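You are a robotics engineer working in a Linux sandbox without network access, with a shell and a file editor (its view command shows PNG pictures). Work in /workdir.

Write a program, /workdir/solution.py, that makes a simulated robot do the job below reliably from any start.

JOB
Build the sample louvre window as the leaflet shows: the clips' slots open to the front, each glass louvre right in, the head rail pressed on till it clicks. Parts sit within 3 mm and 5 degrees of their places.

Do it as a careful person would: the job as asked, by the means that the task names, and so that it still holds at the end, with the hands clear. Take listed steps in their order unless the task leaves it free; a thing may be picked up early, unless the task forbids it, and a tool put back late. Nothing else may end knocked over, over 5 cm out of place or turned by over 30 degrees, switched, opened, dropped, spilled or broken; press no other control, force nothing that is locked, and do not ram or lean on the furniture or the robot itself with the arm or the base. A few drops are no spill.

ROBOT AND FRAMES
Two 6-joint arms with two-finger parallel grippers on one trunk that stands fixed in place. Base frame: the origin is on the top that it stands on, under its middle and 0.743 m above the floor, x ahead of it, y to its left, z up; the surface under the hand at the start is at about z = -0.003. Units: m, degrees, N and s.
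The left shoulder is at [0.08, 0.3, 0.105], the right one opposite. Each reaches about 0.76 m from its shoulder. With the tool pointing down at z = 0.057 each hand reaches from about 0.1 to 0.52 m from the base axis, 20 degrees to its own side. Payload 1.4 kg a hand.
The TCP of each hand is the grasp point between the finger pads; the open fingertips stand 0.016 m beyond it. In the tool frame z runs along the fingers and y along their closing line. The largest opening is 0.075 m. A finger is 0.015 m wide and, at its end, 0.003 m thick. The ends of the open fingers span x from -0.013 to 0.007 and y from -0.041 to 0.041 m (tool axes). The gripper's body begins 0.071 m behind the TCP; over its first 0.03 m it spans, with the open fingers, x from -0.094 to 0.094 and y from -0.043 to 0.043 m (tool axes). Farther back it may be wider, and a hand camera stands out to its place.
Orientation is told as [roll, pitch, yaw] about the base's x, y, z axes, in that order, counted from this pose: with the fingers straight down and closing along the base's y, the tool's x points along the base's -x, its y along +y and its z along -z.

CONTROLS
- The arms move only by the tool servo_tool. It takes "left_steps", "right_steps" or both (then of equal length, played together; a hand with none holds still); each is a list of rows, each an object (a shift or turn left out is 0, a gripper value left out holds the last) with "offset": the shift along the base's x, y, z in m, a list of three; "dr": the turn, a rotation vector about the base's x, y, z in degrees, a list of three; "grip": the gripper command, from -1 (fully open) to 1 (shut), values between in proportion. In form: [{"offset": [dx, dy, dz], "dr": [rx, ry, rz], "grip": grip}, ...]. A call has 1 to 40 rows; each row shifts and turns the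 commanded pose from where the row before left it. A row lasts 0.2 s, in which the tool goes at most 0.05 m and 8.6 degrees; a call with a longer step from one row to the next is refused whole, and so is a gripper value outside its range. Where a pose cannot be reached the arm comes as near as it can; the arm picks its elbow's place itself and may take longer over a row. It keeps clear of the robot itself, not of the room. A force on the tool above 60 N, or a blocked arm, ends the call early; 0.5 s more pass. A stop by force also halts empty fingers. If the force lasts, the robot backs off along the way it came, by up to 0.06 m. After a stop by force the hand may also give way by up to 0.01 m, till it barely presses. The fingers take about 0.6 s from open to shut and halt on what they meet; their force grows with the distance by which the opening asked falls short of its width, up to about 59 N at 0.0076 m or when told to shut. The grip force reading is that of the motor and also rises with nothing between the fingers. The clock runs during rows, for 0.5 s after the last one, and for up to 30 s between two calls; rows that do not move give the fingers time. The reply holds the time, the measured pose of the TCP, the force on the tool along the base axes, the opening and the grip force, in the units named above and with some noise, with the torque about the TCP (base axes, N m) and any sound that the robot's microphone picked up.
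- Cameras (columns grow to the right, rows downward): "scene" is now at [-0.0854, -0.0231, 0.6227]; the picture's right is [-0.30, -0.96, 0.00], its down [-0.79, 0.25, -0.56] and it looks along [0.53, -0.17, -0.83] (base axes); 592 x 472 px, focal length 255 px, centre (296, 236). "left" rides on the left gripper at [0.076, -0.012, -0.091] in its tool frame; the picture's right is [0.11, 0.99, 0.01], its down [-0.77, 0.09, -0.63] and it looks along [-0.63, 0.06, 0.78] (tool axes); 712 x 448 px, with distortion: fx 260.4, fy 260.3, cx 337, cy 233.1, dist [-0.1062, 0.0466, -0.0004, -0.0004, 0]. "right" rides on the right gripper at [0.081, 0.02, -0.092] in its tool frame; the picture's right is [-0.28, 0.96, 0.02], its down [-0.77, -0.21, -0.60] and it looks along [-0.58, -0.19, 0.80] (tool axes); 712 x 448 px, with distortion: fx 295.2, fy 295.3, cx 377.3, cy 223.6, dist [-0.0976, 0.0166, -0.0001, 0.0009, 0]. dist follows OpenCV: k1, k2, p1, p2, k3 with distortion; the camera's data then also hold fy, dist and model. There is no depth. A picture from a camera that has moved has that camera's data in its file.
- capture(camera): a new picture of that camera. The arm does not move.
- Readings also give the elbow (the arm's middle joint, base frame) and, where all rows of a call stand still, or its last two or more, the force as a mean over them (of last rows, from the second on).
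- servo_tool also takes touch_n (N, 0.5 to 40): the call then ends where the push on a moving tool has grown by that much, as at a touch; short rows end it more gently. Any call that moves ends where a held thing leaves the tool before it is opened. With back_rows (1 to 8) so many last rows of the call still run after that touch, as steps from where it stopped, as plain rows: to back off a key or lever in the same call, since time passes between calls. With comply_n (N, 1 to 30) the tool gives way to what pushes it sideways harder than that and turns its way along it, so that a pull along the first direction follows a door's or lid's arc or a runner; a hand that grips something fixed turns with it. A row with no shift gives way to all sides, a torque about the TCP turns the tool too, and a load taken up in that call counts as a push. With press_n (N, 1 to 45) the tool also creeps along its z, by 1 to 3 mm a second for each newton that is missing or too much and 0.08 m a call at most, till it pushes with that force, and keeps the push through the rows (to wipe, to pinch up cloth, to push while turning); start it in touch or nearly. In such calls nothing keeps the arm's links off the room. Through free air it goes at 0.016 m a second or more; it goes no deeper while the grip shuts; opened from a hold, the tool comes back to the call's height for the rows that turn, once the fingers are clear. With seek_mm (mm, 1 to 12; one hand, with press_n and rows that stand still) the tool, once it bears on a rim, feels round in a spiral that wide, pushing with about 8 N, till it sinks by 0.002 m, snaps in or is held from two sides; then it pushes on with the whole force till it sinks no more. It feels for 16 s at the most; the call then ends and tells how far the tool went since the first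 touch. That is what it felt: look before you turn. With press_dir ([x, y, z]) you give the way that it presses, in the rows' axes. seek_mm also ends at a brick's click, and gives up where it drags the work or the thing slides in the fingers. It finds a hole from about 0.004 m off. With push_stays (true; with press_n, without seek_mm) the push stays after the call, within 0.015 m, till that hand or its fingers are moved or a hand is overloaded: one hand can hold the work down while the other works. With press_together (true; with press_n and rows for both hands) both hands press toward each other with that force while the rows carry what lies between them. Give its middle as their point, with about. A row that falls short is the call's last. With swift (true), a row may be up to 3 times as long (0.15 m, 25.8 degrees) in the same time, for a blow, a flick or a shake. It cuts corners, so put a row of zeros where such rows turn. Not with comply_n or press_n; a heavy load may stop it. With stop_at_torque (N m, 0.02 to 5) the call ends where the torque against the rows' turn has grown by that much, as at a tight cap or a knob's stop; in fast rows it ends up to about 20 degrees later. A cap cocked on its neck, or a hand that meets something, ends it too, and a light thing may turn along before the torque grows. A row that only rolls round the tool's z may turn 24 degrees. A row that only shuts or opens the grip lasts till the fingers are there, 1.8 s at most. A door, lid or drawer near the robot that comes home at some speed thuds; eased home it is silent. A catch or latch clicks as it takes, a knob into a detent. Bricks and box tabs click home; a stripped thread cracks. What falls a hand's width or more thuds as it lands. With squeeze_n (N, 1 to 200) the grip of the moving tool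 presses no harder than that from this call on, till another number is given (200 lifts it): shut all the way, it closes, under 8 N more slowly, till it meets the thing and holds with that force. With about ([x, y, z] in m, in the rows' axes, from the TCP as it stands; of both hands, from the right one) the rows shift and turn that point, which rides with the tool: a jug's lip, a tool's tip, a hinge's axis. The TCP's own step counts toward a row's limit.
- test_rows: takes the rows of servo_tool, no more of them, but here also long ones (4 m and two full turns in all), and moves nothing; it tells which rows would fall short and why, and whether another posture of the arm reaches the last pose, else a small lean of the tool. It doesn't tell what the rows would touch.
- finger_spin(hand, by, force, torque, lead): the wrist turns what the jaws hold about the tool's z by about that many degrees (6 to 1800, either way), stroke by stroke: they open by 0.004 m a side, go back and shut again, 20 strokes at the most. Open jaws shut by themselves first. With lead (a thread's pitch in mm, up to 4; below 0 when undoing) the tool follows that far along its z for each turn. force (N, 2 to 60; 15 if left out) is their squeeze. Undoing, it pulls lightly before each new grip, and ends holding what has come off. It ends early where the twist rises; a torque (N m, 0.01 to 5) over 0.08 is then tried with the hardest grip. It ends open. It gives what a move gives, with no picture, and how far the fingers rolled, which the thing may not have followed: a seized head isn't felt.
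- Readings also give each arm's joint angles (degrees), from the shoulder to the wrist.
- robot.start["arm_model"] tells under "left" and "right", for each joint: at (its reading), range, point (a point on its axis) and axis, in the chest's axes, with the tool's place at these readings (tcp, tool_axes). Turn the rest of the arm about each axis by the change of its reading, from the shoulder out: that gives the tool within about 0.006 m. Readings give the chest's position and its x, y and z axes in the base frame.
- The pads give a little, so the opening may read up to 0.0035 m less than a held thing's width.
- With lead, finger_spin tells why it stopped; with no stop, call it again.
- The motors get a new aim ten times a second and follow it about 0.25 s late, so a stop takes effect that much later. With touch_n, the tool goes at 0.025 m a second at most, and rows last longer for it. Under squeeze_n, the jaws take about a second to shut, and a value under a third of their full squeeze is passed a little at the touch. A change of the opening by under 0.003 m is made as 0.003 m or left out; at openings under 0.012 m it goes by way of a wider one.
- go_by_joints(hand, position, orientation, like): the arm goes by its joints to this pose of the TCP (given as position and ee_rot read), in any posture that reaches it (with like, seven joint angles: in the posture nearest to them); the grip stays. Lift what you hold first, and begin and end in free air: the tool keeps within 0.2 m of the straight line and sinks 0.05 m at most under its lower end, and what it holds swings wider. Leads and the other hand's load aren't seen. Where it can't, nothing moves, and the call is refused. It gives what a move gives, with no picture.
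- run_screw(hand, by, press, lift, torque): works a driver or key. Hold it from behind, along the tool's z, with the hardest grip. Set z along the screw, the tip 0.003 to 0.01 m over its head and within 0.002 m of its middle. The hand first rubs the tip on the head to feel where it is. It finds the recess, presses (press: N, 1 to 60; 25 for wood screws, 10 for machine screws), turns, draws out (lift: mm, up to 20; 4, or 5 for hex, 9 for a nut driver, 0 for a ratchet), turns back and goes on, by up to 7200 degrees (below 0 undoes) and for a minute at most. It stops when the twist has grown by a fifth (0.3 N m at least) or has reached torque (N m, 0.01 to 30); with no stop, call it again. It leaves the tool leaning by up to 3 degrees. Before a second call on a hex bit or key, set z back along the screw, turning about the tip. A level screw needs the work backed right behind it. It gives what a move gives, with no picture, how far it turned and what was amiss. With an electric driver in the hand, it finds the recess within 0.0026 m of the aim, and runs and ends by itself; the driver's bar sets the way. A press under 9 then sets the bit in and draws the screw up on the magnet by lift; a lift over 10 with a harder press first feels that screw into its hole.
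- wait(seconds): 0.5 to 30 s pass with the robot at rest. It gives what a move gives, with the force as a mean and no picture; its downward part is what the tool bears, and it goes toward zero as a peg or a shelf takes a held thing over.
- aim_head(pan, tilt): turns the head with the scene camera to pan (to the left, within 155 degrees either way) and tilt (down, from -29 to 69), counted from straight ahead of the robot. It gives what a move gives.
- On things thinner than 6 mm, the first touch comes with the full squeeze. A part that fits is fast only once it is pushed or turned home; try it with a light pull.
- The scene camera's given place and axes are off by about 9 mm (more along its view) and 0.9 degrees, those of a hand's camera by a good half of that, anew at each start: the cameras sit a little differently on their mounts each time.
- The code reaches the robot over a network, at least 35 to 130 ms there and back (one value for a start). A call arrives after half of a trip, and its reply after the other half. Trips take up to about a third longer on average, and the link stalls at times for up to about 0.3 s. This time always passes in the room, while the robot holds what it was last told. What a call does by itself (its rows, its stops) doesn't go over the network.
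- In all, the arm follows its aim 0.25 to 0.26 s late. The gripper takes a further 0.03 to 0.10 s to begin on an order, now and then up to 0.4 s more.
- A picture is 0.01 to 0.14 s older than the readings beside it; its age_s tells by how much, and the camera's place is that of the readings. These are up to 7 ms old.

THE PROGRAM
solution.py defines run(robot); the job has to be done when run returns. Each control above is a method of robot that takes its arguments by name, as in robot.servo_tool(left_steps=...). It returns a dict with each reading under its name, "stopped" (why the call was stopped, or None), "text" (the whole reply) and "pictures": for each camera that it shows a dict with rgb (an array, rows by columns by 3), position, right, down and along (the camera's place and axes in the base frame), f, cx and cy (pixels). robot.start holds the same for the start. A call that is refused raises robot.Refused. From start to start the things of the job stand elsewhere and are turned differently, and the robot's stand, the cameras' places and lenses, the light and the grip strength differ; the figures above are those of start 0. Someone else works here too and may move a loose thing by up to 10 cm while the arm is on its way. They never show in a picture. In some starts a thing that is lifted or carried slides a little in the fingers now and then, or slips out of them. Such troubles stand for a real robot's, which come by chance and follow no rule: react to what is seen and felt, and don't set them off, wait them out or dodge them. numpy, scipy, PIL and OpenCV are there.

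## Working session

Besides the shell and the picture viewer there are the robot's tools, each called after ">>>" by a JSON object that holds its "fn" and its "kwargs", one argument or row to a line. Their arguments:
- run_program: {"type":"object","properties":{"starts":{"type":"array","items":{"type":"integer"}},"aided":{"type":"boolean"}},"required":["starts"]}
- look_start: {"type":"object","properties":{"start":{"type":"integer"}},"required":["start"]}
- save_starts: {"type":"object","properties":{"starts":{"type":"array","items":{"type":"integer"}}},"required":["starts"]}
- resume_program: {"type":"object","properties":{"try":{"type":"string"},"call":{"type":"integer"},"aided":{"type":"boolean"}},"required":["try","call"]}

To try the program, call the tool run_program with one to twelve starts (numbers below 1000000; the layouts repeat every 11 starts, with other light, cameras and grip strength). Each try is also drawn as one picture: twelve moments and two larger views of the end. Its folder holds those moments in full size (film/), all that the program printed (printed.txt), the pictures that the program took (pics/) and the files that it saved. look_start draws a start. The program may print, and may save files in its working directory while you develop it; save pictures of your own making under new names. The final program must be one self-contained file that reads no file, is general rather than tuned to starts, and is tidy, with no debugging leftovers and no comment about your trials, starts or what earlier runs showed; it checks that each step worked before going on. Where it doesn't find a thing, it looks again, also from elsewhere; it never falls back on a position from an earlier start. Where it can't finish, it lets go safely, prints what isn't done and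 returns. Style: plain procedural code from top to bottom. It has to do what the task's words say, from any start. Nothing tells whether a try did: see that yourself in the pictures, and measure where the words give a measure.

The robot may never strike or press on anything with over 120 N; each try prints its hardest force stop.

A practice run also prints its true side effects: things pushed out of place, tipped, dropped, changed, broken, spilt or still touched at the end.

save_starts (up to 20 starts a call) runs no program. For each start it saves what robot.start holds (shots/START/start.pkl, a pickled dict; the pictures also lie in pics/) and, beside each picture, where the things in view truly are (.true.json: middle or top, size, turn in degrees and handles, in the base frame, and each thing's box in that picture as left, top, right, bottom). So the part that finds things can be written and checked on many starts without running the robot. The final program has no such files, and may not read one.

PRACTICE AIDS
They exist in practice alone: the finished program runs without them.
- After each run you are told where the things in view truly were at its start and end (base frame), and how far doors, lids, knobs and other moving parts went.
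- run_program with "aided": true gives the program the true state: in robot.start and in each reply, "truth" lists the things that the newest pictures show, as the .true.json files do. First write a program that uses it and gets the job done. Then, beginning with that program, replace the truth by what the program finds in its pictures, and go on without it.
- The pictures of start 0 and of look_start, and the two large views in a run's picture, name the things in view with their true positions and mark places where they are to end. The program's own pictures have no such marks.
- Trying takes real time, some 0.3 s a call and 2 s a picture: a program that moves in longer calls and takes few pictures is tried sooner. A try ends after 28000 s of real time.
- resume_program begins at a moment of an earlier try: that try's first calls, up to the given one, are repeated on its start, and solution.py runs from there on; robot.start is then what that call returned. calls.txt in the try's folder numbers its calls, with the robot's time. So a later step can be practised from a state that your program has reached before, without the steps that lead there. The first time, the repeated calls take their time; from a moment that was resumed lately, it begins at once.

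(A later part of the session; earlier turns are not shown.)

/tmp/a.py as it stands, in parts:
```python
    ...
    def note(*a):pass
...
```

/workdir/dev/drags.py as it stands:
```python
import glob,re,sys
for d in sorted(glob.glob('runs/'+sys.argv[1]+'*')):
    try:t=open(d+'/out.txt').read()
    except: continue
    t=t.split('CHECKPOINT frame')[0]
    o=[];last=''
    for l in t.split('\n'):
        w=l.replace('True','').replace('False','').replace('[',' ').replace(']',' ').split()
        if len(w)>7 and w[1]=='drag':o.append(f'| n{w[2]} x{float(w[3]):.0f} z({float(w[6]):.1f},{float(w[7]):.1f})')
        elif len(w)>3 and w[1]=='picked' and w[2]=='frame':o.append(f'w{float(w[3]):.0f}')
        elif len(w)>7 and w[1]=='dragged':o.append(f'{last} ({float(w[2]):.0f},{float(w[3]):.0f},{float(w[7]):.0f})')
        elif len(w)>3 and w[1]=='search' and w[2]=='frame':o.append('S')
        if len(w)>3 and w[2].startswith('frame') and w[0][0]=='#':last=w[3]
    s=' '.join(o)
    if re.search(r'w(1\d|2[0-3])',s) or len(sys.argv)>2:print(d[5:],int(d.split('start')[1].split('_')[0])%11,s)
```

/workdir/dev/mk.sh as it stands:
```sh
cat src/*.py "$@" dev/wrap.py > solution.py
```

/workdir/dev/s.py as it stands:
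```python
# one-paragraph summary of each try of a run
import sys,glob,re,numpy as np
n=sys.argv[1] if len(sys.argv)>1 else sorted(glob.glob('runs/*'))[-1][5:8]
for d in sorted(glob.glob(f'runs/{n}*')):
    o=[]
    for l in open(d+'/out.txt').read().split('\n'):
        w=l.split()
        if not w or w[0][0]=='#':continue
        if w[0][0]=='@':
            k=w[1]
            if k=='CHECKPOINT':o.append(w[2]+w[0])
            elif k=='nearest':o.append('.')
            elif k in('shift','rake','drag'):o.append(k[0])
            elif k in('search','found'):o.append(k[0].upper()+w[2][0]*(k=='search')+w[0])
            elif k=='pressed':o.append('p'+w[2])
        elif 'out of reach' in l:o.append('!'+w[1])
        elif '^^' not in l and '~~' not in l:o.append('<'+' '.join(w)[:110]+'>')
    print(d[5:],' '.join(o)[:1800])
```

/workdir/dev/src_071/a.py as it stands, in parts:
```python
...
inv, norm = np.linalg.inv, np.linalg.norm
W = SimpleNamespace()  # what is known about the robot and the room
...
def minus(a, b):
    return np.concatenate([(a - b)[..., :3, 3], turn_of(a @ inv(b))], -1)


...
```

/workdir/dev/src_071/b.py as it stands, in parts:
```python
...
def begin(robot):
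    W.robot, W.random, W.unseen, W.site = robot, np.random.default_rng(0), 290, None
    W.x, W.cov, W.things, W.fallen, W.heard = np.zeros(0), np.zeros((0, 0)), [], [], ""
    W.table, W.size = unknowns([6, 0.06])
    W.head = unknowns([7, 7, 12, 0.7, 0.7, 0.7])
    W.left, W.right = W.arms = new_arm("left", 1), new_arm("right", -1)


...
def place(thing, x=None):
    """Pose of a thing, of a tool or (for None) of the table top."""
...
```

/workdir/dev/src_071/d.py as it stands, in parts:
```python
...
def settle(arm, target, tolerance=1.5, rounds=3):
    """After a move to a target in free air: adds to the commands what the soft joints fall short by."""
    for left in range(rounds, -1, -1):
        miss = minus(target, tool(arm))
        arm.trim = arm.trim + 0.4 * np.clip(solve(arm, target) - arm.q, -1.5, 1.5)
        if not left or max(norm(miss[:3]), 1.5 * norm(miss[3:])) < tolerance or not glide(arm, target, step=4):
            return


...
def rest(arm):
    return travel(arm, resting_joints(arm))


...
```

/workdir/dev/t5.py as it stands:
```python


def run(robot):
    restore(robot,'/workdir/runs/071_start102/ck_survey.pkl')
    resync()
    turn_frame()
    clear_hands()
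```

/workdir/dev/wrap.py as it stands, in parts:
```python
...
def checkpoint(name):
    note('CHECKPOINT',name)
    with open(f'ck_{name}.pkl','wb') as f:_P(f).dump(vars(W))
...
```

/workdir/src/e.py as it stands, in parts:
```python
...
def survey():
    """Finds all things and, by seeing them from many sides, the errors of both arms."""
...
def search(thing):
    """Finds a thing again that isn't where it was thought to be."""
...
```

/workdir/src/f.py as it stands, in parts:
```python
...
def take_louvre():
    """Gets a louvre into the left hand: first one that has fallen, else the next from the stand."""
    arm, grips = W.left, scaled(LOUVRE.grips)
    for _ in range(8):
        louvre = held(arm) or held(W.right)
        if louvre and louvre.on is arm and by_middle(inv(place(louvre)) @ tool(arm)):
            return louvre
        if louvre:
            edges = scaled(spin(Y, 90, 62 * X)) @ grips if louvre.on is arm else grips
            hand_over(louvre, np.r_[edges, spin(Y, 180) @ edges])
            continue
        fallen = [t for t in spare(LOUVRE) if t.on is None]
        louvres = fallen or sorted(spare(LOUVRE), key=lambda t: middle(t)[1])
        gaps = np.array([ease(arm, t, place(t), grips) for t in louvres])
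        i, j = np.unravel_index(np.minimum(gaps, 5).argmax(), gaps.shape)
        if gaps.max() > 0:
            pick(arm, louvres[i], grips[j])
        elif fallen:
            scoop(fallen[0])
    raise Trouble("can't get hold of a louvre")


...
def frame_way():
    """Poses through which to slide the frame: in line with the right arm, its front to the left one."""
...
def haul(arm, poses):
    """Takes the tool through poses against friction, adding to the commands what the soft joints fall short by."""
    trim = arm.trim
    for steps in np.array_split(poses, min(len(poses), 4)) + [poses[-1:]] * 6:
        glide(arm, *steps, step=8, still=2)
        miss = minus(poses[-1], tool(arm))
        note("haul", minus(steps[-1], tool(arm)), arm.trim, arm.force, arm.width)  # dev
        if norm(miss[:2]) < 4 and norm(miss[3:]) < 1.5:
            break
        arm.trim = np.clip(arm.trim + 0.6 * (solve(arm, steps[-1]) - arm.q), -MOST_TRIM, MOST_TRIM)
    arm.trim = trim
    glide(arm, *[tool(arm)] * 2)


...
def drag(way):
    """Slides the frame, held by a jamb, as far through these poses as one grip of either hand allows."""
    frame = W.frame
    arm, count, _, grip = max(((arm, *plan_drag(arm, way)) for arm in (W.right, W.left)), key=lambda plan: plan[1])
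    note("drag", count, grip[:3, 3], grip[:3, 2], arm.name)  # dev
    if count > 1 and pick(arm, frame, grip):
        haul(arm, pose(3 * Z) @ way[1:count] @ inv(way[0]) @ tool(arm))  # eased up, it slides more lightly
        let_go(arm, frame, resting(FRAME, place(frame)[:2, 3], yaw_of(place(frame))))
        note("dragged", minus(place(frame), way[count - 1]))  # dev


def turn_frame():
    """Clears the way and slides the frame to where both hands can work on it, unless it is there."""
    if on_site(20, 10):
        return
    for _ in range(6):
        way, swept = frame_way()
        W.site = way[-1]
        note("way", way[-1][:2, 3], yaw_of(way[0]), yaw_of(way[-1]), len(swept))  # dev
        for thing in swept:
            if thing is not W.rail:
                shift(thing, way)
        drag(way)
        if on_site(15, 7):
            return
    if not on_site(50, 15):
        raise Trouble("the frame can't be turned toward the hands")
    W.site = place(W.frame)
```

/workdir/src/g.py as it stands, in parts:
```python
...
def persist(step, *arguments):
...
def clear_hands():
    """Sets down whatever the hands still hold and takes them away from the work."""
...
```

```bash
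cd /workdir && sed -n '/^def travel/,/^def hides/p' src/d.py; python - <<'E'
import sys;sys.path.insert(0,'dev');from ed import *
sub('f','''    frame = W.frame
    arm, count, _, grip = max(''','''    frame = W.frame
    for arm in W.arms:
        rest(arm)
    arm, count, _, grip = max(''','''        note("dragged", minus(place(frame), way[count - 1]))  # dev
''','''        note("dragged", minus(place(frame), way[count - 1]))  # dev
    rest(W.left)
''','''    trim = arm.trim
    for steps in np.array_split(poses, min(len(poses), 4)) + [poses[-1:]] * 6:
''','''    trim, length = arm.trim, norm(np.diff(poses[:, :3, 3], axis=0), axis=1).sum()
    for steps in np.array_split(poses, min(len(poses), 2 + int(length / 30))) + [poses[-1:]] * 6:
''','''    for _ in range(6):
        way, swept = frame_way()''','''    for _ in range(8):
        way, swept = frame_way()''')
E
sh dev/mk.sh dev/t5.py
```

```text
def travel(arm, goal):
    """Takes the arm to these joint readings, round whatever is in the way."""
    for _ in range(2):
        way = next((w for w in (route(arm, goal, gap) for gap in (22, 22, 16, 10)) if w is not None), None)
        if way is None or leeway(goal) < 0:
            break
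        steps = np.concatenate([between(a, b, 4)[1:] for a, b in zip(way, way[1:])])
        if follow(arm, steps, still=2) and abs(goal - arm.q).max() < 5:
            arm.trim = arm.trim + 0.6 * np.clip(goal - arm.q, -1.5, 1.5)
            if abs(goal - arm.q).max() > 2.5 or abs(arm.trim).max() > 2.5: note("off", arm.name, goal - arm.q, arm.trim)  # dev
            return True
        print("afresh", arm.name, goal - arm.q)  # dev
        start_afresh(arm)
    return False


def aloft(arm, bearing, reach, height, tilt):
    """A tool pose in the arm's own upright plane, with the fingers tilted outward."""
    return spin(Z, bearing, arm.shoulder * (1, 1, 0)) @ spin(Y, 180 - tilt, (reach, 0, height))


def resting_joints(arm):
    return solve(arm, aloft(arm, 5 if arm is W.right else -15, 260, 360, 52))


def rest(arm):
    return travel(arm, resting_joints(arm))


def hides(arm, q, thing):
```

>>> {"fn": "resume_program", "kwargs": {
  "try": "071_start102",
  "call": 58
}}

```text
start 102: the program ran to its end; ended at 403 s after 115 calls; force stops 0; side effects: none; picture: runs/075_start102/film.png
truly, at the start (base frame, m): louvre frame middle [0.484, -0.154, 0.101], turned 48.0 degrees; left blade clip middle [0.679, -0.245, 0.013], turned 29.0 degrees; right blade clip middle [0.696, -0.39, 0.013], turned 84.0 degrees; glass louvre middle [0.367, 0.176, 0.038], turned 149.0 degrees; left blade clip middle [0.363, -0.044, 0.013], turned -173.0 degrees; right blade clip middle [0.603, -0.192, 0.013], turned -36.0 degrees; glass louvre middle [0.346, 0.141, 0.038], turned 149.0 degrees; left blade clip middle [0.115, -0.09, 0.013], turned 148.0 degrees; right blade clip middle [0.225, -0.051, 0.013], turned 123.0 degrees; glass louvre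 middle [0.324, 0.106, 0.038], turned 149.0 degrees; left blade clip middle [0.166, 0.038, 0.013], turned 21.0 degrees; right blade clip middle [0.567, -0.297, 0.013], turned 10.0 degrees; glass louvre middle [0.303, 0.071, 0.038], turned 149.0 degrees; head rail middle [0.743, -0.197, 0.006], turned 145.0 degrees; blade stand middle [0.335, 0.123, 0.006], turned 149.0 degrees; leaflet middle [0.531, -0.508, 0.116], turned 156.0 degrees
truly, at the end (base frame, m): louvre frame middle [0.316, -0.149, 0.101], turned -151.0 degrees; left blade clip middle [0.679, -0.245, 0.013], turned 29.0 degrees; right blade clip middle [0.696, -0.39, 0.013], turned 84.0 degrees; glass louvre middle [0.367, 0.176, 0.038], turned 149.0 degrees; left blade clip middle [0.118, 0.137, 0.013], turned -80.0 degrees; right blade clip middle [0.603, -0.192, 0.013], turned -36.0 degrees; glass louvre middle [0.346, 0.141, 0.038], turned 149.0 degrees; left blade clip middle [0.115, -0.09, 0.013], turned 148.0 degrees; right blade clip middle [0.225, -0.051, 0.013], turned 123.0 degrees; glass louvre middle [0.324, 0.106, 0.038], turned 149.0 degrees; left blade clip middle [0.166, 0.038, 0.013], turned 21.0 degrees; right blade clip middle [0.297, -0.364, 0.013], turned 140.0 degrees; glass louvre middle [0.303, 0.071, 0.038], turned 149.0 degrees; head rail middle [0.743, -0.197, 0.006], turned 145.0 degrees; blade stand middle [0.335, 0.123, 0.006], turned 149.0 degrees; leaflet middle [0.532, -0.509, 0.116], turned 156.0 degrees
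```

```bash
cd /workdir && cut -c1-160 runs/075_start102/out.txt | grep -v " c[l0-9]" | head -70
```

```text
  @0 way [ 338.29 -139.33] 48.42430075085608 -150.0 2
  @8 grip [-0.18 -0.08 -0.14 -0.05 -0.18 -0.54]
  @23 grip [-2.11  0.13  0.56 -0.06 -0.51 -0.04]
  @32 drag 9 [121.53   0.   178.53] [ 0.77  0.   -0.64] right
   #35 r frame80 m0.57 n259 s1
  @37 picked frame 32.300000000000004 [-0.75 -0.31  4.09  0.2  -0.38 -0.14]
   #38 r frame80 m0.58 n300 s1
  @38 grip [-3.74  0.14 -1.59  0.31 -0.69  0.03]
  @39 haul [ -0.47 -13.69   2.38  -1.43  -0.79   1.04] [-0.07  0.31 -0.24  0.47  0.22 -0.4 ] [2.8 6.2 1.3] 32.599999999999994
  @40 haul [-0.01 -2.26  2.52 -0.47 -0.46 -0.3 ] [-0.76 -0.33  0.14  1.52  0.02 -2.23] [-1.4  3.7 -1.3] 32.599999999999994
  @41 haul [ 0.57  0.73  2.85  0.21 -0.43 -0.1 ] [-0.77 -0.59  0.17  1.7   0.41 -2.36] [-1.9  2.4 -1.7] 32.599999999999994
  @42 haul [ 7.22 -2.54  1.58 -0.14 -1.72 -0.49] [-0.73 -0.73  0.14  1.51  0.46 -2.25] [2.7 5.2 0.1] 32.599999999999994
  @43 haul [ 6.31  0.2   1.45 -0.07 -2.08  0.13] [-0.95 -0.76  0.09  0.83  0.92 -2.48] [0.1 3.9 0. ] 32.599999999999994
  @44 haul [ 8.21  1.37  0.97  0.1  -2.62  0.35] [-0.97 -0.77 -0.01  0.08  1.34 -2.89] [ 0.2  5.5 -0.1] 32.599999999999994
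  @45 haul [ 8.17  2.91  1.19  0.7  -3.06  0.68] [-0.95 -0.7  -0.22 -0.92  1.79 -3.36] [-4.8  4.2 -1.6] 32.599999999999994
  @46 haul [ 7.77  3.17  1.16  0.8  -2.82  0.6 ] [-0.88 -0.83 -0.16 -2.3   2.   -3.92] [-1.   2.8  0.3] 32.599999999999994
  @47 haul [ 7.62  3.57  0.75  0.86 -2.48  0.55] [-0.82 -0.93 -0.08 -3.67  2.11 -4.4 ] [-8.9  2.6 -4. ] 32.599999999999994
  @48 haul [ 7.13  3.53  0.72  0.93 -2.46  0.54] [-0.76 -0.91 -0.11 -4.94  2.12 -4.8 ] [-7.7  0.5 -2.5] 32.599999999999994
  @49 haul [ 7.03  3.45  0.62  0.85 -2.31  0.54] [-0.7  -0.99  0.03 -6.29  2.08 -5.18] [-2.   1.1  1.4] 32.599999999999994
  @50 haul [ 2.09  3.13  1.37  0.95 -0.98  0.57] [-0.65 -0.98  0.05 -7.51  2.06 -5.56] [-3.4  0.1  0.5] 32.599999999999994
   #54 r frame80 m0.81 n240 s2
  @54 dragged [-8.34 -4.2  -0.08 -0.02  0.01  1.21]
  @55 way [ 335.06 -165.85] 103.49149762201259 -154.0 0
  @57 drag 17 [121.62   0.   178.66] [-0.77  0.   -0.64] left
   #60 l frame80 m0.48 n180 s1
  @64 picked frame 33.0 [ 1.02 -0.07  0.93 -0.05 -0.21  0.3 ]
   #65 l frame80 m0.51 n200 s26
  @65 grip [-0.03 -4.63 -2.04  2.11 -1.51  2.58]
  @66 haul [ 6.83 -1.36  3.18 -1.28 -0.44  3.01] [ 0.01  0.7  -1.03  0.83 -0.03 -0.03] [0.5 1.3 1.2] 33.0
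  @67 haul [ 8.34  2.91  3.65 -0.82 -0.48  2.73] [ 0.06  0.61 -0.8  -0.4  -1.1  -1.51] [ 1.5 -1.7 -1.3] 33.300000000000004
  @68 haul [ 7.36  4.03  2.01 -0.33 -0.53  2.28] [ 0.44  0.54 -0.88 -0.78 -2.04 -2.37] [-1.3  2.  -1.8] 33.6
  @69 haul [ 3.89  5.3   1.83  0.21 -0.68  0.81] [ 0.8   0.48 -0.89 -0.89 -2.91 -2.92] [-2.6  6.3 -4.6] 34.2
  @70 haul [-0.34  2.83  2.31  0.31 -0.26  0.63] [ 1.05  0.08 -0.53 -0.95 -3.37 -2.78] [ 0.5  1.5 -1.8] 34.9
  @71 haul [-1.35  2.53  2.44  0.52  0.41 -0.4 ] [ 0.96 -0.03 -0.72 -0.36 -3.83 -3.06] [ 0.5  1.4 -3.7] 35.5
  @72 haul [-2.4   2.52  2.32  0.26  0.07 -0.49] [ 0.99 -0.17 -1.02  0.32 -3.55 -2.87] [ 0.9  3.5 -4.1] 35.8
   #76 l frame80 m0.63 n194 s21
  @76 dragged [ 6.98 -0.9   0.32 -0.02 -0.    0.59]
  @77 way [ 324.99 -147.01] 172.41676980995234 -149.99999999999997 0
  @79 drag 25 [-121.63    0.    178.68] [-0.41  0.   -0.91] right
   #82 r frame80 m0.13 n426 s1
  @82 search frame [ 377.67 -171.53  104.26]
  @83 cands []
  @84 cands [0.8]
   #84 r frame80 m0.67 n437 s12
  @86 cands [0.77]
   #86 l frame80 m0.59 n873 s0
  @86 found [ 362.41 -203.47  104.19] [ -0.01   0.01 157.52]
  @87 way [ 324.96 -147.03] 157.51592638327338 -149.99999999999997 0
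  @89 drag 25 [-121.64    0.    178.69] [-0.41  0.   -0.91] right
   #92 r frame80 m0.68 n463 s2
  @94 picked frame 32.300000000000004 [-0.43 -0.    0.13  0.28 -0.12 -0.12]
   #95 r frame80 m0.61 n487 s0
  @95 grip [ 0.45  0.22  0.57 -0.13  0.14  0.07]
  @96 haul [-4.95  3.57  2.76 -0.18  0.56  2.79] [-0.02  0.57 -0.86  0.72  0.2  -0.13] [ 0.6  0.  -0.1] 32.300000000000004
  @97 haul [-7.59 -8.42  0.66 -2.06  1.35  1.71] [ 0.28  0.25 -0.85  1.13 -0.28 -1.44] [2.5 2.4 0.3] 32.300000000000004
  @98 haul [ -7.46 -11.78  -0.2   -2.96   1.4    2.01] [ 0.1  -0.06 -0.69  2.19  0.13 -2.96] [ 3.2  4.1 -1.8] 32.300000000000004
  @99 haul [-2.79 -7.18  0.72 -1.69  0.33  0.85] [-0.15 -0.3  -0.6   3.55  0.81 -4.87] [ 6.6  5.8 -0.3] 32.599999999999994
  @100 haul [ 0.99  3.15  2.46  0.66 -0.73 -0.71] [-0.3  -0.48 -0.55  4.17  1.33 -5.84] [ 3.9  3.6 -1.9] 32.300000000000004
  @101 haul [ 4.59  1.75  2.6   0.62 -0.96 -0.13] [-0.14 -0.66 -0.52  3.8   1.4  -5.22] [ 1.1  3.  -4.5] 32.300000000000004
  @102 haul [ 3.32  5.15  2.45  0.8  -1.28  0.72] [-0.21 -0.57 -0.86  3.37  1.35 -5.19] [2.7 3.5 0. ] 32.300000000000004
  @103 haul [ 5.34  1.75  2.42  0.88 -1.23 -0.44] [-0.01 -0.66 -0.89  2.58  1.23 -5.38] [ 0.2  2.4 -3.8] 32.300000000000004
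  @104 haul [ 5.39  1.73  2.52  0.79 -1.27 -0.6 ] [-0.13 -0.74 -0.92  1.78  1.21 -5.22] [-3.4  0.4 -5.8] 32.300000000000004
  @105 haul [ 4.81  2.25  2.01  0.69 -1.28 -0.5 ] [-0.23 -0.8  -0.98  1.02  1.3  -4.96] [-3.2  1.2 -6.7] 32.300000000000004
  @106 haul [ 4.73  2.19  2.04  0.69 -1.28 -0.5 ] [-0.24 -0.9  -0.94  0.19  1.44 -4.69] [-2.3  1.7 -5.2] 32.300000000000004
  @107 haul [ 4.46  2.51  2.1   0.74 -1.16 -0.22] [-0.25 -1.   -0.88 -0.63  1.58 -4.44] [ 1.4  3.  -2.2] 32.300000000000004
  @108 haul [ 4.29  2.43  2.12  0.74 -1.16 -0.23] [-0.27 -1.06 -0.91 -1.37  1.6  -4.31] [-3.9 -0.5 -7.6] 32.300000000000004
   #112 r frame80 m0.72 n452 s3
  @112 dragged [-4.85  0.12  0.34 -0.01  0.   -0.35]
cpu 25 real 167 calls 116
```

```bash
cd /workdir && python - <<'E'
import sys;sys.path.insert(0,'dev');from ed import *
sub('f','''        note("dragged", minus(place(frame), way[count - 1]))  # dev
''','''        search(frame)  # it may have twisted in the fingers, which one jamb alone doesn't show
        note("dragged", minus(place(frame), way[count - 1]))  # dev
''','if norm(miss[:2]) < 4 and norm(miss[3:]) < 1.5:','if norm(miss[:2]) < 6 and norm(miss[3:]) < 2:')
E
cat > dev/t6.py <<'E'


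def run(robot):
    begin(robot)
    survey()
    checkpoint("survey")
    persist(turn_frame)
    checkpoint("frame")
    clear_hands()
E
sh dev/mk.sh dev/t6.py
```

```text
(no output)
```

>>> {"fn": "run_program", "kwargs": {
  "starts": [124,135,146,119,130,120,131,142]
}}

```text
start 124: the program ran to its end; ended at 716 s after 313 calls; force stops 0; side effects: none; picture: runs/076_start124/film.png
truly, at the start (base frame, m): louvre frame middle [0.484, -0.154, 0.101], turned 48.0 degrees; left blade clip middle [0.679, -0.245, 0.013], turned 29.0 degrees; right blade clip middle [0.696, -0.39, 0.013], turned 84.0 degrees; glass louvre middle [0.367, 0.176, 0.038], turned 149.0 degrees; left blade clip middle [0.363, -0.044, 0.013], turned -173.0 degrees; right blade clip middle [0.603, -0.192, 0.013], turned -36.0 degrees; glass louvre middle [0.346, 0.141, 0.038], turned 149.0 degrees; left blade clip middle [0.115, -0.09, 0.013], turned 148.0 degrees; right blade clip middle [0.225, -0.051, 0.013], turned 123.0 degrees; glass louvre middle [0.324, 0.106, 0.038], turned 149.0 degrees; left blade clip middle [0.166, 0.038, 0.013], turned 21.0 degrees; right blade clip middle [0.567, -0.297, 0.013], turned 10.0 degrees; glass louvre middle [0.303, 0.071, 0.038], turned 149.0 degrees; head rail middle [0.743, -0.197, 0.006], turned 145.0 degrees; blade stand middle [0.335, 0.123, 0.006], turned 149.0 degrees; leaflet middle [0.531, -0.508, 0.116], turned 156.0 degrees
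truly, at the end (base frame, m): louvre frame middle [0.504, -0.19, 0.101], turned 74.0 degrees; left blade clip middle [0.679, -0.245, 0.013], turned 29.0 degrees; right blade clip middle [0.696, -0.39, 0.013], turned 84.0 degrees; glass louvre middle [0.367, 0.176, 0.038], turned 149.0 degrees; left blade clip middle [0.122, 0.142, 0.013], turned -80.0 degrees; right blade clip middle [0.263, 0.023, 0.013], turned -101.0 degrees; glass louvre middle [0.346, 0.141, 0.038], turned 149.0 degrees; left blade clip middle [0.115, -0.09, 0.013], turned 148.0 degrees; right blade clip middle [0.225, -0.051, 0.013], turned 123.0 degrees; glass louvre middle [0.324, 0.106, 0.038], turned 149.0 degrees; left blade clip middle [0.166, 0.038, 0.013], turned 21.0 degrees; right blade clip middle [0.279, -0.418, 0.013], turned 119.0 degrees; glass louvre middle [0.303, 0.071, 0.038], turned 149.0 degrees; head rail middle [0.743, -0.197, 0.006], turned 145.0 degrees; blade stand middle [0.335, 0.123, 0.006], turned 149.0 degrees; leaflet middle [0.531, -0.508, 0.116], turned 156.0 degrees

start 135: the program ran to its end; ended at 690 s after 308 calls; force stops 0; side effects: none; picture: runs/076_start135/film.png
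truly, at the start (base frame, m): louvre frame middle [0.484, -0.154, 0.101], turned 48.0 degrees; left blade clip middle [0.679, -0.245, 0.013], turned 29.0 degrees; right blade clip middle [0.696, -0.39, 0.013], turned 84.0 degrees; glass louvre middle [0.367, 0.176, 0.038], turned 149.0 degrees; left blade clip middle [0.363, -0.044, 0.013], turned -173.0 degrees; right blade clip middle [0.603, -0.192, 0.013], turned -36.0 degrees; glass louvre middle [0.346, 0.141, 0.038], turned 149.0 degrees; left blade clip middle [0.115, -0.09, 0.013], turned 148.0 degrees; right blade clip middle [0.225, -0.051, 0.013], turned 123.0 degrees; glass louvre middle [0.324, 0.106, 0.038], turned 149.0 degrees; left blade clip middle [0.166, 0.038, 0.013], turned 21.0 degrees; right blade clip middle [0.567, -0.297, 0.013], turned 10.0 degrees; glass louvre middle [0.303, 0.071, 0.038], turned 149.0 degrees; head rail middle [0.743, -0.197, 0.006], turned 145.0 degrees; blade stand middle [0.335, 0.123, 0.006], turned 149.0 degrees; leaflet middle [0.531, -0.508, 0.116], turned 156.0 degrees
truly, at the end (base frame, m): louvre frame middle [0.508, -0.189, 0.101], turned 74.0 degrees; left blade clip middle [0.679, -0.245, 0.013], turned 29.0 degrees; right blade clip middle [0.696, -0.39, 0.013], turned 84.0 degrees; glass louvre middle [0.367, 0.176, 0.038], turned 149.0 degrees; left blade clip middle [0.127, 0.139, 0.013], turned -80.0 degrees; right blade clip middle [0.284, -0.383, 0.013], turned 160.0 degrees; glass louvre middle [0.346, 0.141, 0.038], turned 149.0 degrees; left blade clip middle [0.115, -0.09, 0.013], turned 148.0 degrees; right blade clip middle [0.225, -0.051, 0.013], turned 123.0 degrees; glass louvre middle [0.324, 0.106, 0.038], turned 149.0 degrees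; left blade clip middle [0.166, 0.038, 0.013], turned 21.0 degrees; right blade clip middle [0.267, 0.016, 0.013], turned -140.0 degrees; glass louvre middle [0.303, 0.071, 0.038], turned 149.0 degrees; head rail middle [0.743, -0.197, 0.006], turned 145.0 degrees; blade stand middle [0.335, 0.123, 0.006], turned 149.0 degrees; leaflet middle [0.531, -0.508, 0.116], turned 156.0 degrees

start 146: the program ran to its end; ended at 686 s after 306 calls; force stops 0; side effects: none; picture: runs/076_start146/film.png
truly, at the start (base frame, m): louvre frame middle [0.484, -0.154, 0.101], turned 48.0 degrees; left blade clip middle [0.679, -0.245, 0.013], turned 29.0 degrees; right blade clip middle [0.696, -0.39, 0.013], turned 84.0 degrees; glass louvre middle [0.367, 0.176, 0.038], turned 149.0 degrees; left blade clip middle [0.363, -0.044, 0.013], turned -173.0 degrees; right blade clip middle [0.603, -0.192, 0.013], turned -36.0 degrees; glass louvre middle [0.346, 0.141, 0.038], turned 149.0 degrees; left blade clip middle [0.115, -0.09, 0.013], turned 148.0 degrees; right blade clip middle [0.225, -0.051, 0.013], turned 123.0 degrees; glass louvre middle [0.324, 0.106, 0.038], turned 149.0 degrees; left blade clip middle [0.166, 0.038, 0.013], turned 21.0 degrees; right blade clip middle [0.567, -0.297, 0.013], turned 10.0 degrees; glass louvre middle [0.303, 0.071, 0.038], turned 149.0 degrees; head rail middle [0.743, -0.197, 0.006], turned 145.0 degrees; blade stand middle [0.335, 0.123, 0.006], turned 149.0 degrees; leaflet middle [0.531, -0.508, 0.116], turned 156.0 degrees
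truly, at the end (base frame, m): louvre frame middle [0.507, -0.189, 0.101], turned 72.0 degrees; left blade clip middle [0.679, -0.245, 0.013], turned 29.0 degrees; right blade clip middle [0.696, -0.39, 0.013], turned 84.0 degrees; glass louvre middle [0.367, 0.176, 0.038], turned 149.0 degrees; left blade clip middle [0.127, 0.138, 0.013], turned -80.0 degrees; right blade clip middle [0.287, -0.384, 0.013], turned -160.0 degrees; glass louvre middle [0.346, 0.141, 0.038], turned 149.0 degrees; left blade clip middle [0.115, -0.09, 0.013], turned 148.0 degrees; right blade clip middle [0.225, -0.051, 0.013], turned 123.0 degrees; glass louvre middle [0.324, 0.106, 0.038], turned 149.0 degrees; left blade clip middle [0.166, 0.038, 0.013], turned 21.0 degrees; right blade clip middle [0.267, 0.018, 0.013], turned -140.0 degrees; glass louvre middle [0.303, 0.071, 0.038], turned 149.0 degrees; head rail middle [0.743, -0.197, 0.006], turned 145.0 degrees; blade stand middle [0.335, 0.123, 0.006], turned 149.0 degrees; leaflet middle [0.531, -0.508, 0.116], turned 156.0 degrees

start 119: the program ran to its end; ended at 289 s after 117 calls; force stops 0; side effects: none; picture: runs/076_start119/film.png
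truly, at the start (base frame, m): louvre frame middle [0.399, -0.141, 0.087], turned 71.0 degrees; left blade clip middle [0.586, -0.157, 0.012], turned 168.0 degrees; right blade clip middle [0.209, -0.006, 0.012], turned 146.0 degrees; glass louvre middle [0.274, 0.23, 0.034], turned 144.0 degrees; left blade clip middle [0.149, 0.048, 0.012], turned 148.0 degrees; right blade clip middle [0.772, -0.285, 0.012], turned 159.0 degrees; glass louvre middle [0.253, 0.201, 0.034], turned 144.0 degrees; left blade clip middle [0.224, -0.122, 0.012], turned 132.0 degrees; right blade clip middle [0.672, -0.31, 0.012], turned 130.0 degrees; glass louvre middle [0.232, 0.173, 0.034], turned 144.0 degrees; left blade clip middle [0.325, -0.032, 0.012], turned 135.0 degrees; right blade clip middle [0.556, -0.361, 0.012], turned 145.0 degrees; glass louvre middle [0.212, 0.144, 0.034], turned 144.0 degrees; head rail middle [0.711, -0.089, 0.006], turned 158.0 degrees; leaflet middle [0.453, -0.487, 0.123], turned 143.0 degrees; blade stand middle [0.243, 0.187, 0.006], turned 144.0 degrees
truly, at the end (base frame, m): louvre frame middle [0.36, -0.116, 0.087], turned -147.0 degrees; left blade clip middle [0.586, -0.157, 0.012], turned 168.0 degrees; right blade clip middle [0.209, -0.006, 0.012], turned 146.0 degrees; glass louvre middle [0.274, 0.23, 0.034], turned 144.0 degrees; left blade clip middle [0.149, 0.048, 0.012], turned 148.0 degrees; right blade clip middle [0.772, -0.285, 0.012], turned 159.0 degrees; glass louvre middle [0.253, 0.201, 0.034], turned 144.0 degrees; left blade clip middle [0.127, -0.045, 0.012], turned -61.0 degrees; right blade clip middle [0.672, -0.31, 0.012], turned 130.0 degrees; glass louvre middle [0.232, 0.173, 0.034], turned 144.0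 degrees; left blade clip middle [0.127, 0.117, 0.012], turned -101.0 degrees; right blade clip middle [0.556, -0.361, 0.012], turned 145.0 degrees; glass louvre middle [0.212, 0.144, 0.034], turned 144.0 degrees; head rail middle [0.711, -0.089, 0.006], turned 158.0 degrees; blade stand middle [0.243, 0.187, 0.006], turned 144.0 degrees; leaflet middle [0.453, -0.487, 0.123], turned 143.0 degrees

start 130: the program ran to its end; ended at 294 s after 117 calls; force stops 0; side effects: none; picture: runs/076_start130/film.png
truly, at the start (base frame, m): louvre frame middle [0.399, -0.141, 0.087], turned 71.0 degrees; left blade clip middle [0.586, -0.157, 0.012], turned 168.0 degrees; right blade clip middle [0.209, -0.006, 0.012], turned 146.0 degrees; glass louvre middle [0.274, 0.23, 0.034], turned 144.0 degrees; left blade clip middle [0.149, 0.048, 0.012], turned 148.0 degrees; right blade clip middle [0.772, -0.285, 0.012], turned 159.0 degrees; glass louvre middle [0.253, 0.201, 0.034], turned 144.0 degrees; left blade clip middle [0.224, -0.122, 0.012], turned 132.0 degrees; right blade clip middle [0.672, -0.31, 0.012], turned 130.0 degrees; glass louvre middle [0.232, 0.173, 0.034], turned 144.0 degrees; left blade clip middle [0.325, -0.032, 0.012], turned 135.0 degrees; right blade clip middle [0.556, -0.361, 0.012], turned 145.0 degrees; glass louvre middle [0.212, 0.144, 0.034], turned 144.0 degrees; head rail middle [0.711, -0.089, 0.006], turned 158.0 degrees; leaflet middle [0.453, -0.487, 0.123], turned 143.0 degrees; blade stand middle [0.243, 0.187, 0.006], turned 144.0 degrees
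truly, at the end (base frame, m): louvre frame middle [0.338, -0.123, 0.087], turned -146.0 degrees; left blade clip middle [0.586, -0.157, 0.012], turned 168.0 degrees; right blade clip middle [0.209, -0.006, 0.012], turned 146.0 degrees; glass louvre middle [0.274, 0.23, 0.034], turned 144.0 degrees; left blade clip middle [0.149, 0.048, 0.012], turned 148.0 degrees; right blade clip middle [0.772, -0.285, 0.012], turned 159.0 degrees; glass louvre middle [0.253, 0.201, 0.034], turned 144.0 degrees; left blade clip middle [0.121, -0.048, 0.012], turned -61.0 degrees; right blade clip middle [0.672, -0.31, 0.012], turned 130.0 degrees; glass louvre middle [0.232, 0.173, 0.034], turned 144.0 degrees; left blade clip middle [0.489, -0.323, 0.012], turned 99.0 degrees; right blade clip middle [0.556, -0.361, 0.012], turned 145.0 degrees; glass louvre middle [0.212, 0.144, 0.034], turned 144.0 degrees; head rail middle [0.711, -0.089, 0.006], turned 158.0 degrees; blade stand middle [0.243, 0.187, 0.006], turned 144.0 degrees; leaflet middle [0.453, -0.487, 0.123], turned 143.0 degrees

start 120: the program ran to its end; ended at 543 s after 257 calls; force stops 0; side effects: none; picture: runs/076_start120/film.png
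truly, at the start (base frame, m): louvre frame middle [0.426, -0.134, 0.099], turned 63.0 degrees; left blade clip middle [0.666, -0.35, 0.016], turned -27.0 degrees; right blade clip middle [0.703, -0.272, 0.016], turned -43.0 degrees; glass louvre middle [0.374, 0.205, 0.039], turned 157.0 degrees; left blade clip middle [0.243, 0.011, 0.016], turned -24.0 degrees; right blade clip middle [0.178, 0.122, 0.016], turned 0.0 degrees; glass louvre middle [0.359, 0.169, 0.039], turned 157.0 degrees; left blade clip middle [0.064, -0.09, 0.016], turned 166.0 degrees; right blade clip middle [0.626, -0.221, 0.016], turned 28.0 degrees; glass louvre middle [0.343, 0.133, 0.039], turned 157.0 degrees; left blade clip middle [0.249, -0.111, 0.016], turned -171.0 degrees; right blade clip middle [0.565, -0.303, 0.016], turned 152.0 degrees; glass louvre middle [0.328, 0.097, 0.039], turned 157.0 degrees; head rail middle [0.751, -0.153, 0.008], turned 112.0 degrees; blade stand middle [0.351, 0.151, 0.009], turned 157.0 degrees; leaflet middle [0.568, -0.527, 0.127], turned 134.0 degrees
truly, at the end (base frame, m): louvre frame middle [0.332, -0.156, 0.099], turned -154.0 degrees; left blade clip middle [0.666, -0.35, 0.016], turned -27.0 degrees; right blade clip middle [0.703, -0.272, 0.016], turned -43.0 degrees; glass louvre middle [0.374, 0.205, 0.039], turned 157.0 degrees; left blade clip middle [0.243, 0.011, 0.016], turned -24.0 degrees; right blade clip middle [0.178, 0.122, 0.016], turned 0.0 degrees; glass louvre middle [0.359, 0.169, 0.039], turned 157.0 degrees; left blade clip middle [0.064, -0.09, 0.016], turned 166.0 degrees; right blade clip middle [0.626, -0.221, 0.016], turned 28.0 degrees; glass louvre middle [0.343, 0.133, 0.039], turned 157.0 degrees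; left blade clip middle [0.123, 0.023, 0.016], turned -41.0 degrees; right blade clip middle [0.565, -0.303, 0.016], turned 152.0 degrees; glass louvre middle [0.328, 0.097, 0.039], turned 157.0 degrees; head rail middle [0.751, -0.153, 0.008], turned 112.0 degrees; blade stand middle [0.351, 0.151, 0.009], turned 157.0 degrees; leaflet middle [0.568, -0.527, 0.127], turned 134.0 degrees

start 131: the program ran to its end; ended at 286 s after 116 calls; force stops 0; side effects: none; picture: runs/076_start131/film.png
truly, at the start (base frame, m): louvre frame middle [0.426, -0.134, 0.099], turned 63.0 degrees; left blade clip middle [0.666, -0.35, 0.016], turned -27.0 degrees; right blade clip middle [0.703, -0.272, 0.016], turned -43.0 degrees; glass louvre middle [0.374, 0.205, 0.039], turned 157.0 degrees; left blade clip middle [0.243, 0.011, 0.016], turned -24.0 degrees; right blade clip middle [0.178, 0.122, 0.016], turned 0.0 degrees; glass louvre middle [0.359, 0.169, 0.039], turned 157.0 degrees; left blade clip middle [0.064, -0.09, 0.016], turned 166.0 degrees; right blade clip middle [0.626, -0.221, 0.016], turned 28.0 degrees; glass louvre middle [0.343, 0.133, 0.039], turned 157.0 degrees; left blade clip middle [0.249, -0.111, 0.016], turned -171.0 degrees; right blade clip middle [0.565, -0.303, 0.016], turned 152.0 degrees; glass louvre middle [0.328, 0.097, 0.039], turned 157.0 degrees; head rail middle [0.751, -0.153, 0.008], turned 112.0 degrees; blade stand middle [0.351, 0.151, 0.009], turned 157.0 degrees; leaflet middle [0.568, -0.527, 0.127], turned 134.0 degrees
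truly, at the end (base frame, m): louvre frame middle [0.327, -0.136, 0.099], turned -150.0 degrees; left blade clip middle [0.666, -0.35, 0.016], turned -27.0 degrees; right blade clip middle [0.703, -0.272, 0.016], turned -43.0 degrees; glass louvre middle [0.374, 0.205, 0.039], turned 157.0 degrees; left blade clip middle [0.243, 0.011, 0.016], turned -24.0 degrees; right blade clip middle [0.178, 0.122, 0.016], turned 0.0 degrees; glass louvre middle [0.359, 0.169, 0.039], turned 157.0 degrees; left blade clip middle [0.064, -0.09, 0.016], turned 166.0 degrees; right blade clip middle [0.626, -0.221, 0.016], turned 28.0 degrees; glass louvre middle [0.343, 0.133, 0.039], turned 157.0 degrees; left blade clip middle [0.123, 0.028, 0.016], turned -40.0 degrees; right blade clip middle [0.565, -0.303, 0.016], turned 152.0 degrees; glass louvre middle [0.328, 0.097, 0.039], turned 157.0 degrees; head rail middle [0.751, -0.153, 0.008], turned 112.0 degrees; blade stand middle [0.351, 0.151, 0.009], turned 157.0 degrees

start 142: the program ran to its end; ended at 257 s after 88 calls; force stops 0; side effects: none; picture: runs/076_start142/film.png
truly, at the start (base frame, m): louvre frame middle [0.426, -0.134, 0.099], turned 63.0 degrees; left blade clip middle [0.666, -0.35, 0.016], turned -27.0 degrees; right blade clip middle [0.703, -0.272, 0.016], turned -43.0 degrees; glass louvre middle [0.374, 0.205, 0.039], turned 157.0 degrees; left blade clip middle [0.243, 0.011, 0.016], turned -24.0 degrees; right blade clip middle [0.178, 0.122, 0.016], turned 0.0 degrees; glass louvre middle [0.359, 0.169, 0.039], turned 157.0 degrees; left blade clip middle [0.064, -0.09, 0.016], turned 166.0 degrees; right blade clip middle [0.626, -0.221, 0.016], turned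 28.0 degrees; glass louvre middle [0.343, 0.133, 0.039], turned 157.0 degrees; left blade clip middle [0.249, -0.111, 0.016], turned -171.0 degrees; right blade clip middle [0.565, -0.303, 0.016], turned 152.0 degrees; glass louvre middle [0.328, 0.097, 0.039], turned 157.0 degrees; head rail middle [0.751, -0.153, 0.008], turned 112.0 degrees; blade stand middle [0.351, 0.151, 0.009], turned 157.0 degrees; leaflet middle [0.568, -0.527, 0.127], turned 134.0 degrees
truly, at the end (base frame, m): louvre frame middle [0.396, -0.149, 0.099], turned 108.0 degrees; left blade clip middle [0.666, -0.35, 0.016], turned -27.0 degrees; right blade clip middle [0.703, -0.272, 0.016], turned -43.0 degrees; glass louvre middle [0.374, 0.205, 0.039], turned 157.0 degrees; left blade clip middle [0.243, 0.011, 0.016], turned -24.0 degrees; right blade clip middle [0.178, 0.122, 0.016], turned 0.0 degrees; glass louvre middle [0.359, 0.169, 0.039], turned 157.0 degrees; left blade clip middle [0.064, -0.09, 0.016], turned 166.0 degrees; right blade clip middle [0.626, -0.221, 0.016], turned 28.0 degrees; glass louvre middle [0.343, 0.133, 0.039], turned 157.0 degrees; left blade clip middle [0.304, -0.112, 0.016], turned -173.0 degrees; right blade clip middle [0.565, -0.303, 0.016], turned 152.0 degrees; glass louvre middle [0.328, 0.097, 0.039], turned 157.0 degrees; head rail middle [0.751, -0.153, 0.008], turned 112.0 degrees; blade stand middle [0.351, 0.151, 0.009], turned 157.0 degrees
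```

```bash
cd /workdir && python dev/drags.py 076 all; python dev/s.py 076
```

```text
076_start119 9 | n20 x104 z(-0.8,0.0) w28 S m0.61 (-3,-7,-1) | n25 x104 z(-0.0,0.0) w28 S m0.66 (5,-8,-1)
076_start120 10 | n9 x116 z(0.6,0.0) S | n9 x116 z(0.8,0.0) S | n4 x-116 z(0.2,-0.0) w31 S m0.49 (5,-5,-0) | n19 x116 z(-0.8,0.0) w31 S m0.71 (1,-1,-1) | n25 x-116 z(-0.4,0.0) S | n25 x-116 z(-0.4,0.0) w31 | n25 x-116 z(-0.6,0.0) w31 | n25 x-116 z(-0.8,0.0) w31 S | n25 x116 z(-0.2,0.0) S | n25 x116 z(-0.4,0.0) S | n25 x116 z(-0.6,0.0) S | n24 x116 z(-0.8,0.0) w31 S m0.70 (1,-5,-2)
076_start124 3 | n9 x122 z(0.8,0.0) w32 | n5 x-122 z(0.6,0.0) w32 S m0.56 (12,-16,-3) | n6 x122 z(0.8,0.0) S | n1 x-122 z(0.4,-0.0) | n1 x-122 z(0.4,-0.0) | n1 x-122 z(0.4,-0.0) | n1 x-122 z(0.4,-0.0) | n1 x-122 z(0.4,-0.0) S | n1 x-122 z(0.4,-0.0) | n2 x-122 z(0.6,-0.0) w33 S m0.54 (8,-5,-2) | n1 x-122 z(0.6,-0.0) | n1 x-122 z(0.6,-0.0) | n1 x-122 z(0.6,-0.0) | n1 x-122 z(0.6,-0.0) | n1 x-122 z(0.6,-0.0) | n1 x-122 z(0.6,-0.0) S | n1 x-122 z(0.6,-0.0) | n1 x-122 z(0.6,-0.0) | n1 x-122 z(0.6,-0.0) | n1 x-122 z(0.6,-0.0) | n1 x-122 z(0.6,-0.0) | n1 x-122 z(0.6,-0.0) | n1 x-122 z(0.6,-0.0) | n1 x-122 z(0.6,-0.0) S | n1 x-122 z(0.6,-0.0) | n1 x-122 z(0.6,-0.0) | n1 x-122 z(0.6,-0.0) | n1 x-122 z(0.6,-0.0) | n1 x-122 z(0.6,-0.0) | n1 x-122 z(0.6,-0.0) | n1 x-122 z(0.6,-0.0) | n1 x-122 z(0.6,-0.0) S | n1 x-122 z(0.6,-0.0) | n1 x-122 z(0.6,-0.0) | n1 x-122 z(0.6,-0.0) | n1 x-122 z(0.6,-0.0) | n1 x-122 z(0.6,-0.0) | n1 x-122 z(0.6,-0.0) | n1 x-122 z(0.6,-0.0) | n1 x-122 z(0.6,-0.0)
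076_start130 9 | n20 x104 z(-0.8,0.0) w28 S m0.65 (-0,-1,-1) | n25 x104 z(-0.0,0.0) w28 S m0.66 (-4,-2,-0)
076_start131 10 | n10 x116 z(0.8,0.0) w31 S m0.70 (-2,-3,-0) | n25 x-116 z(-0.6,0.0) w31 S m0.65 (-4,1,-0)
076_start135 3 | n9 x121 z(0.8,0.0) w32 | n5 x-121 z(0.6,0.0) w32 S m0.63 (17,-13,-3) | n5 x121 z(0.8,0.0) w32 | n2 x-121 z(0.6,-0.0) w32 S m0.66 (9,-4,-1) | n1 x-121 z(0.6,-0.0) | n1 x-121 z(0.6,-0.0) | n1 x-121 z(0.6,-0.0) | n1 x-121 z(0.6,-0.0) S | n1 x-121 z(0.6,-0.0) | n1 x-121 z(0.6,-0.0) | n1 x-121 z(0.6,-0.0) | n1 x-121 z(0.6,-0.0) | n1 x-121 z(0.6,-0.0) | n1 x-121 z(0.6,-0.0) | n1 x-121 z(0.6,-0.0) | n1 x-121 z(0.6,-0.0) S | n1 x-121 z(0.6,-0.0) | n1 x-121 z(0.6,-0.0) | n1 x-121 z(0.6,-0.0) | n1 x-121 z(0.6,-0.0) | n1 x-121 z(0.6,-0.0) | n1 x-121 z(0.6,-0.0) | n1 x-121 z(0.6,-0.0) | n1 x-121 z(0.6,-0.0) S | n1 x-121 z(0.6,-0.0) | n1 x-121 z(0.6,-0.0) | n1 x-121 z(0.6,-0.0) | n1 x-121 z(0.6,-0.0) | n1 x-121 z(0.6,-0.0) | n1 x-121 z(0.6,-0.0) | n1 x-121 z(0.6,-0.0) | n1 x-121 z(0.6,-0.0) S | n1 x-121 z(0.6,-0.0) | n1 x-121 z(0.6,-0.0) | n1 x-121 z(0.6,-0.0) | n1 x-121 z(0.6,-0.0) | n1 x-121 z(0.6,-0.0) | n1 x-121 z(0.6,-0.0) | n1 x-121 z(0.6,-0.0) | n1 x-121 z(0.6,-0.0)
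076_start142 10 | n9 x116 z(0.6,0.0) w31 S
076_start146 3 | n9 x122 z(0.8,0.0) w32 | n5 x-122 z(0.6,0.0) w32 S m0.82 (15,-14,-7) | n6 x122 z(0.8,0.0) S | n2 x-122 z(0.4,-0.0) w32 S m0.64 (10,-7,-2) | n1 x-122 z(0.4,-0.0) | n1 x-122 z(0.4,-0.0) | n1 x-122 z(0.4,-0.0) | n1 x-122 z(0.4,-0.0) S | n1 x-122 z(0.4,-0.0) | n1 x-122 z(0.4,-0.0) | n1 x-122 z(0.4,-0.0) | n1 x-122 z(0.4,-0.0) | n1 x-122 z(0.4,-0.0) | n1 x-122 z(0.4,-0.0) | n1 x-122 z(0.4,-0.0) | n1 x-122 z(0.4,-0.0) S | n1 x-122 z(0.4,-0.0) | n1 x-122 z(0.4,-0.0) | n1 x-122 z(0.4,-0.0) | n1 x-122 z(0.4,-0.0) | n1 x-122 z(0.4,-0.0) | n1 x-122 z(0.4,-0.0) | n1 x-122 z(0.4,-0.0) | n1 x-122 z(0.4,-0.0) S | n1 x-122 z(0.4,-0.0) | n1 x-122 z(0.4,-0.0) | n1 x-122 z(0.4,-0.0) | n1 x-122 z(0.4,-0.0) | n1 x-122 z(0.4,-0.0) | n1 x-122 z(0.4,-0.0) | n1 x-122 z(0.4,-0.0) | n1 x-122 z(0.4,-0.0) S | n1 x-122 z(0.4,-0.0) | n1 x-122 z(0.4,-0.0) | n1 x-122 z(0.4,-0.0) | n1 x-122 z(0.4,-0.0) | n1 x-122 z(0.4,-0.0) | n1 x-122 z(0.4,-0.0) | n1 x-122 z(0.4,-0.0) | n1 x-122 z(0.4,-0.0)
076_start119 survey@42 s s d Sf@91 F@94 d Sf@110 F@114 frame@115 <cpu 64 real 384 calls 118>
076_start120 survey@44 s d Sf@63 F@70 d Sf@76 F@83 d Sf@99 F@103 d Sf@125 F@128 d Sf@134 F@141 d d d <Trying again: the frame can't be turned toward the hands> Sf@184 F@191 d Sf@198 F@205 d Sf@211 F@218 d Sf@224 F@231 d Sf@247 F@254 frame@255 <cpu 131 real 669 calls 258>
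076_start124 survey@49 s s s d d Sf@122 F@129 d Sf@135 F@142 d d d d d <Trying again: the frame can't be turned toward the hands> Sf@160 F@167 d d Sf@185 F@189 d d d d d d <Trying again: the frame can't be turned toward the hands> Sf@210 F@217 d d d d d d d d <Trying again: the frame can't be turned toward the hands> Sf@245 F@252 d d d d d d d d <Trying again: the frame can't be turned toward the hands> Sf@280 F@287 d d d d d d d d <Traceback (most recent call last):> <File "solution.py", line 2212, in run> <try:_run(L)> <File "solution.py", line 2183, in run> <persist(turn_frame)> <File "solution.py", line 2139, in persist> <return step(*arguments)> <File "solution.py", line 1843, in turn_frame> <raise Trouble("the frame can't be turned toward the hands")> <<run_path>.Trouble: the frame can't be turned toward the hands> <cpu 235 real 875 calls 314>
076_start130 survey@41 s s d Sf@90 F@93 d Sf@110 F@114 frame@115 <cpu 69 real 403 calls 118>
076_start131 survey@46 s d Sf@78 F@85 d Sf@106 F@113 frame@114 <cpu 69 real 381 calls 117>
076_start135 survey@42 s s s d d Sf@116 F@123 d d Sf@151 F@155 d d d d <Trying again: the frame can't be turned toward the hands> Sf@170 F@177 d d d d d d d d <Trying again: the frame can't be turned toward the hands> Sf@205 F@212 d d d d d d d d <Trying again: the frame can't be turned toward the hands> Sf@240 F@247 d d d d d d d d <Trying again: the frame can't be turned toward the hands> Sf@275 F@282 d d d d d d d d <Traceback (most recent call last):> <File "solution.py", line 2212, in run> <try:_run(L)> <File "solution.py", line 2183, in run> <persist(turn_frame)> <File "solution.py", line 2139, in persist> <return step(*arguments)> <File "solution.py", line 1843, in turn_frame> <raise Trouble("the frame can't be turned toward the hands")>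 <<run_path>.Trouble: the frame can't be turned toward the hands> <cpu 231 real 855 calls 309>
076_start142 survey@49 s Sl@52 F@56 d Sf@73 <Traceback (most recent call last):> <File "solution.py", line 2212, in run> <try:_run(L)> <File "solution.py", line 2183, in run> <persist(turn_frame)> <File "solution.py", line 2139, in persist> <return step(*arguments)> <File "solution.py", line 1839, in turn_frame> <drag(way)> <File "solution.py", line 1823, in drag> <search(frame) # it may have twisted in the fingers, which one jamb alone doesn't show> <File "solution.py", line 1292, in search> <raise Lost("the " + thing.kind.name + " is not to be found")> <<run_path>.Lost: the frame is not to be found> <cpu 69 real 337 calls 89>
076_start146 survey@46 s s s d d Sf@118 F@121 d Sf@127 F@134 d Sf@149 F@153 d d d d <Trying again: the frame can't be turned toward the hands> Sf@168 F@175 d d d d d d d d <Trying again: the frame can't be turned toward the hands> Sf@203 F@210 d d d d d d d d <Trying again: the frame can't be turned toward the hands> Sf@238 F@245 d d d d d d d d <Trying again: the frame can't be turned toward the hands> Sf@273 F@280 d d d d d d d d <Traceback (most recent call last):> <File "solution.py", line 2212, in run> <try:_run(L)> <File "solution.py", line 2183, in run> <persist(turn_frame)> <File "solution.py", line 2139, in persist> <return step(*arguments)> <File "solution.py", line 1843, in turn_frame> <raise Trouble("the frame can't be turned toward the hands")> <<run_path>.Trouble: the frame can't be turned toward the hands> <cpu 227 real 841 calls 307>
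```

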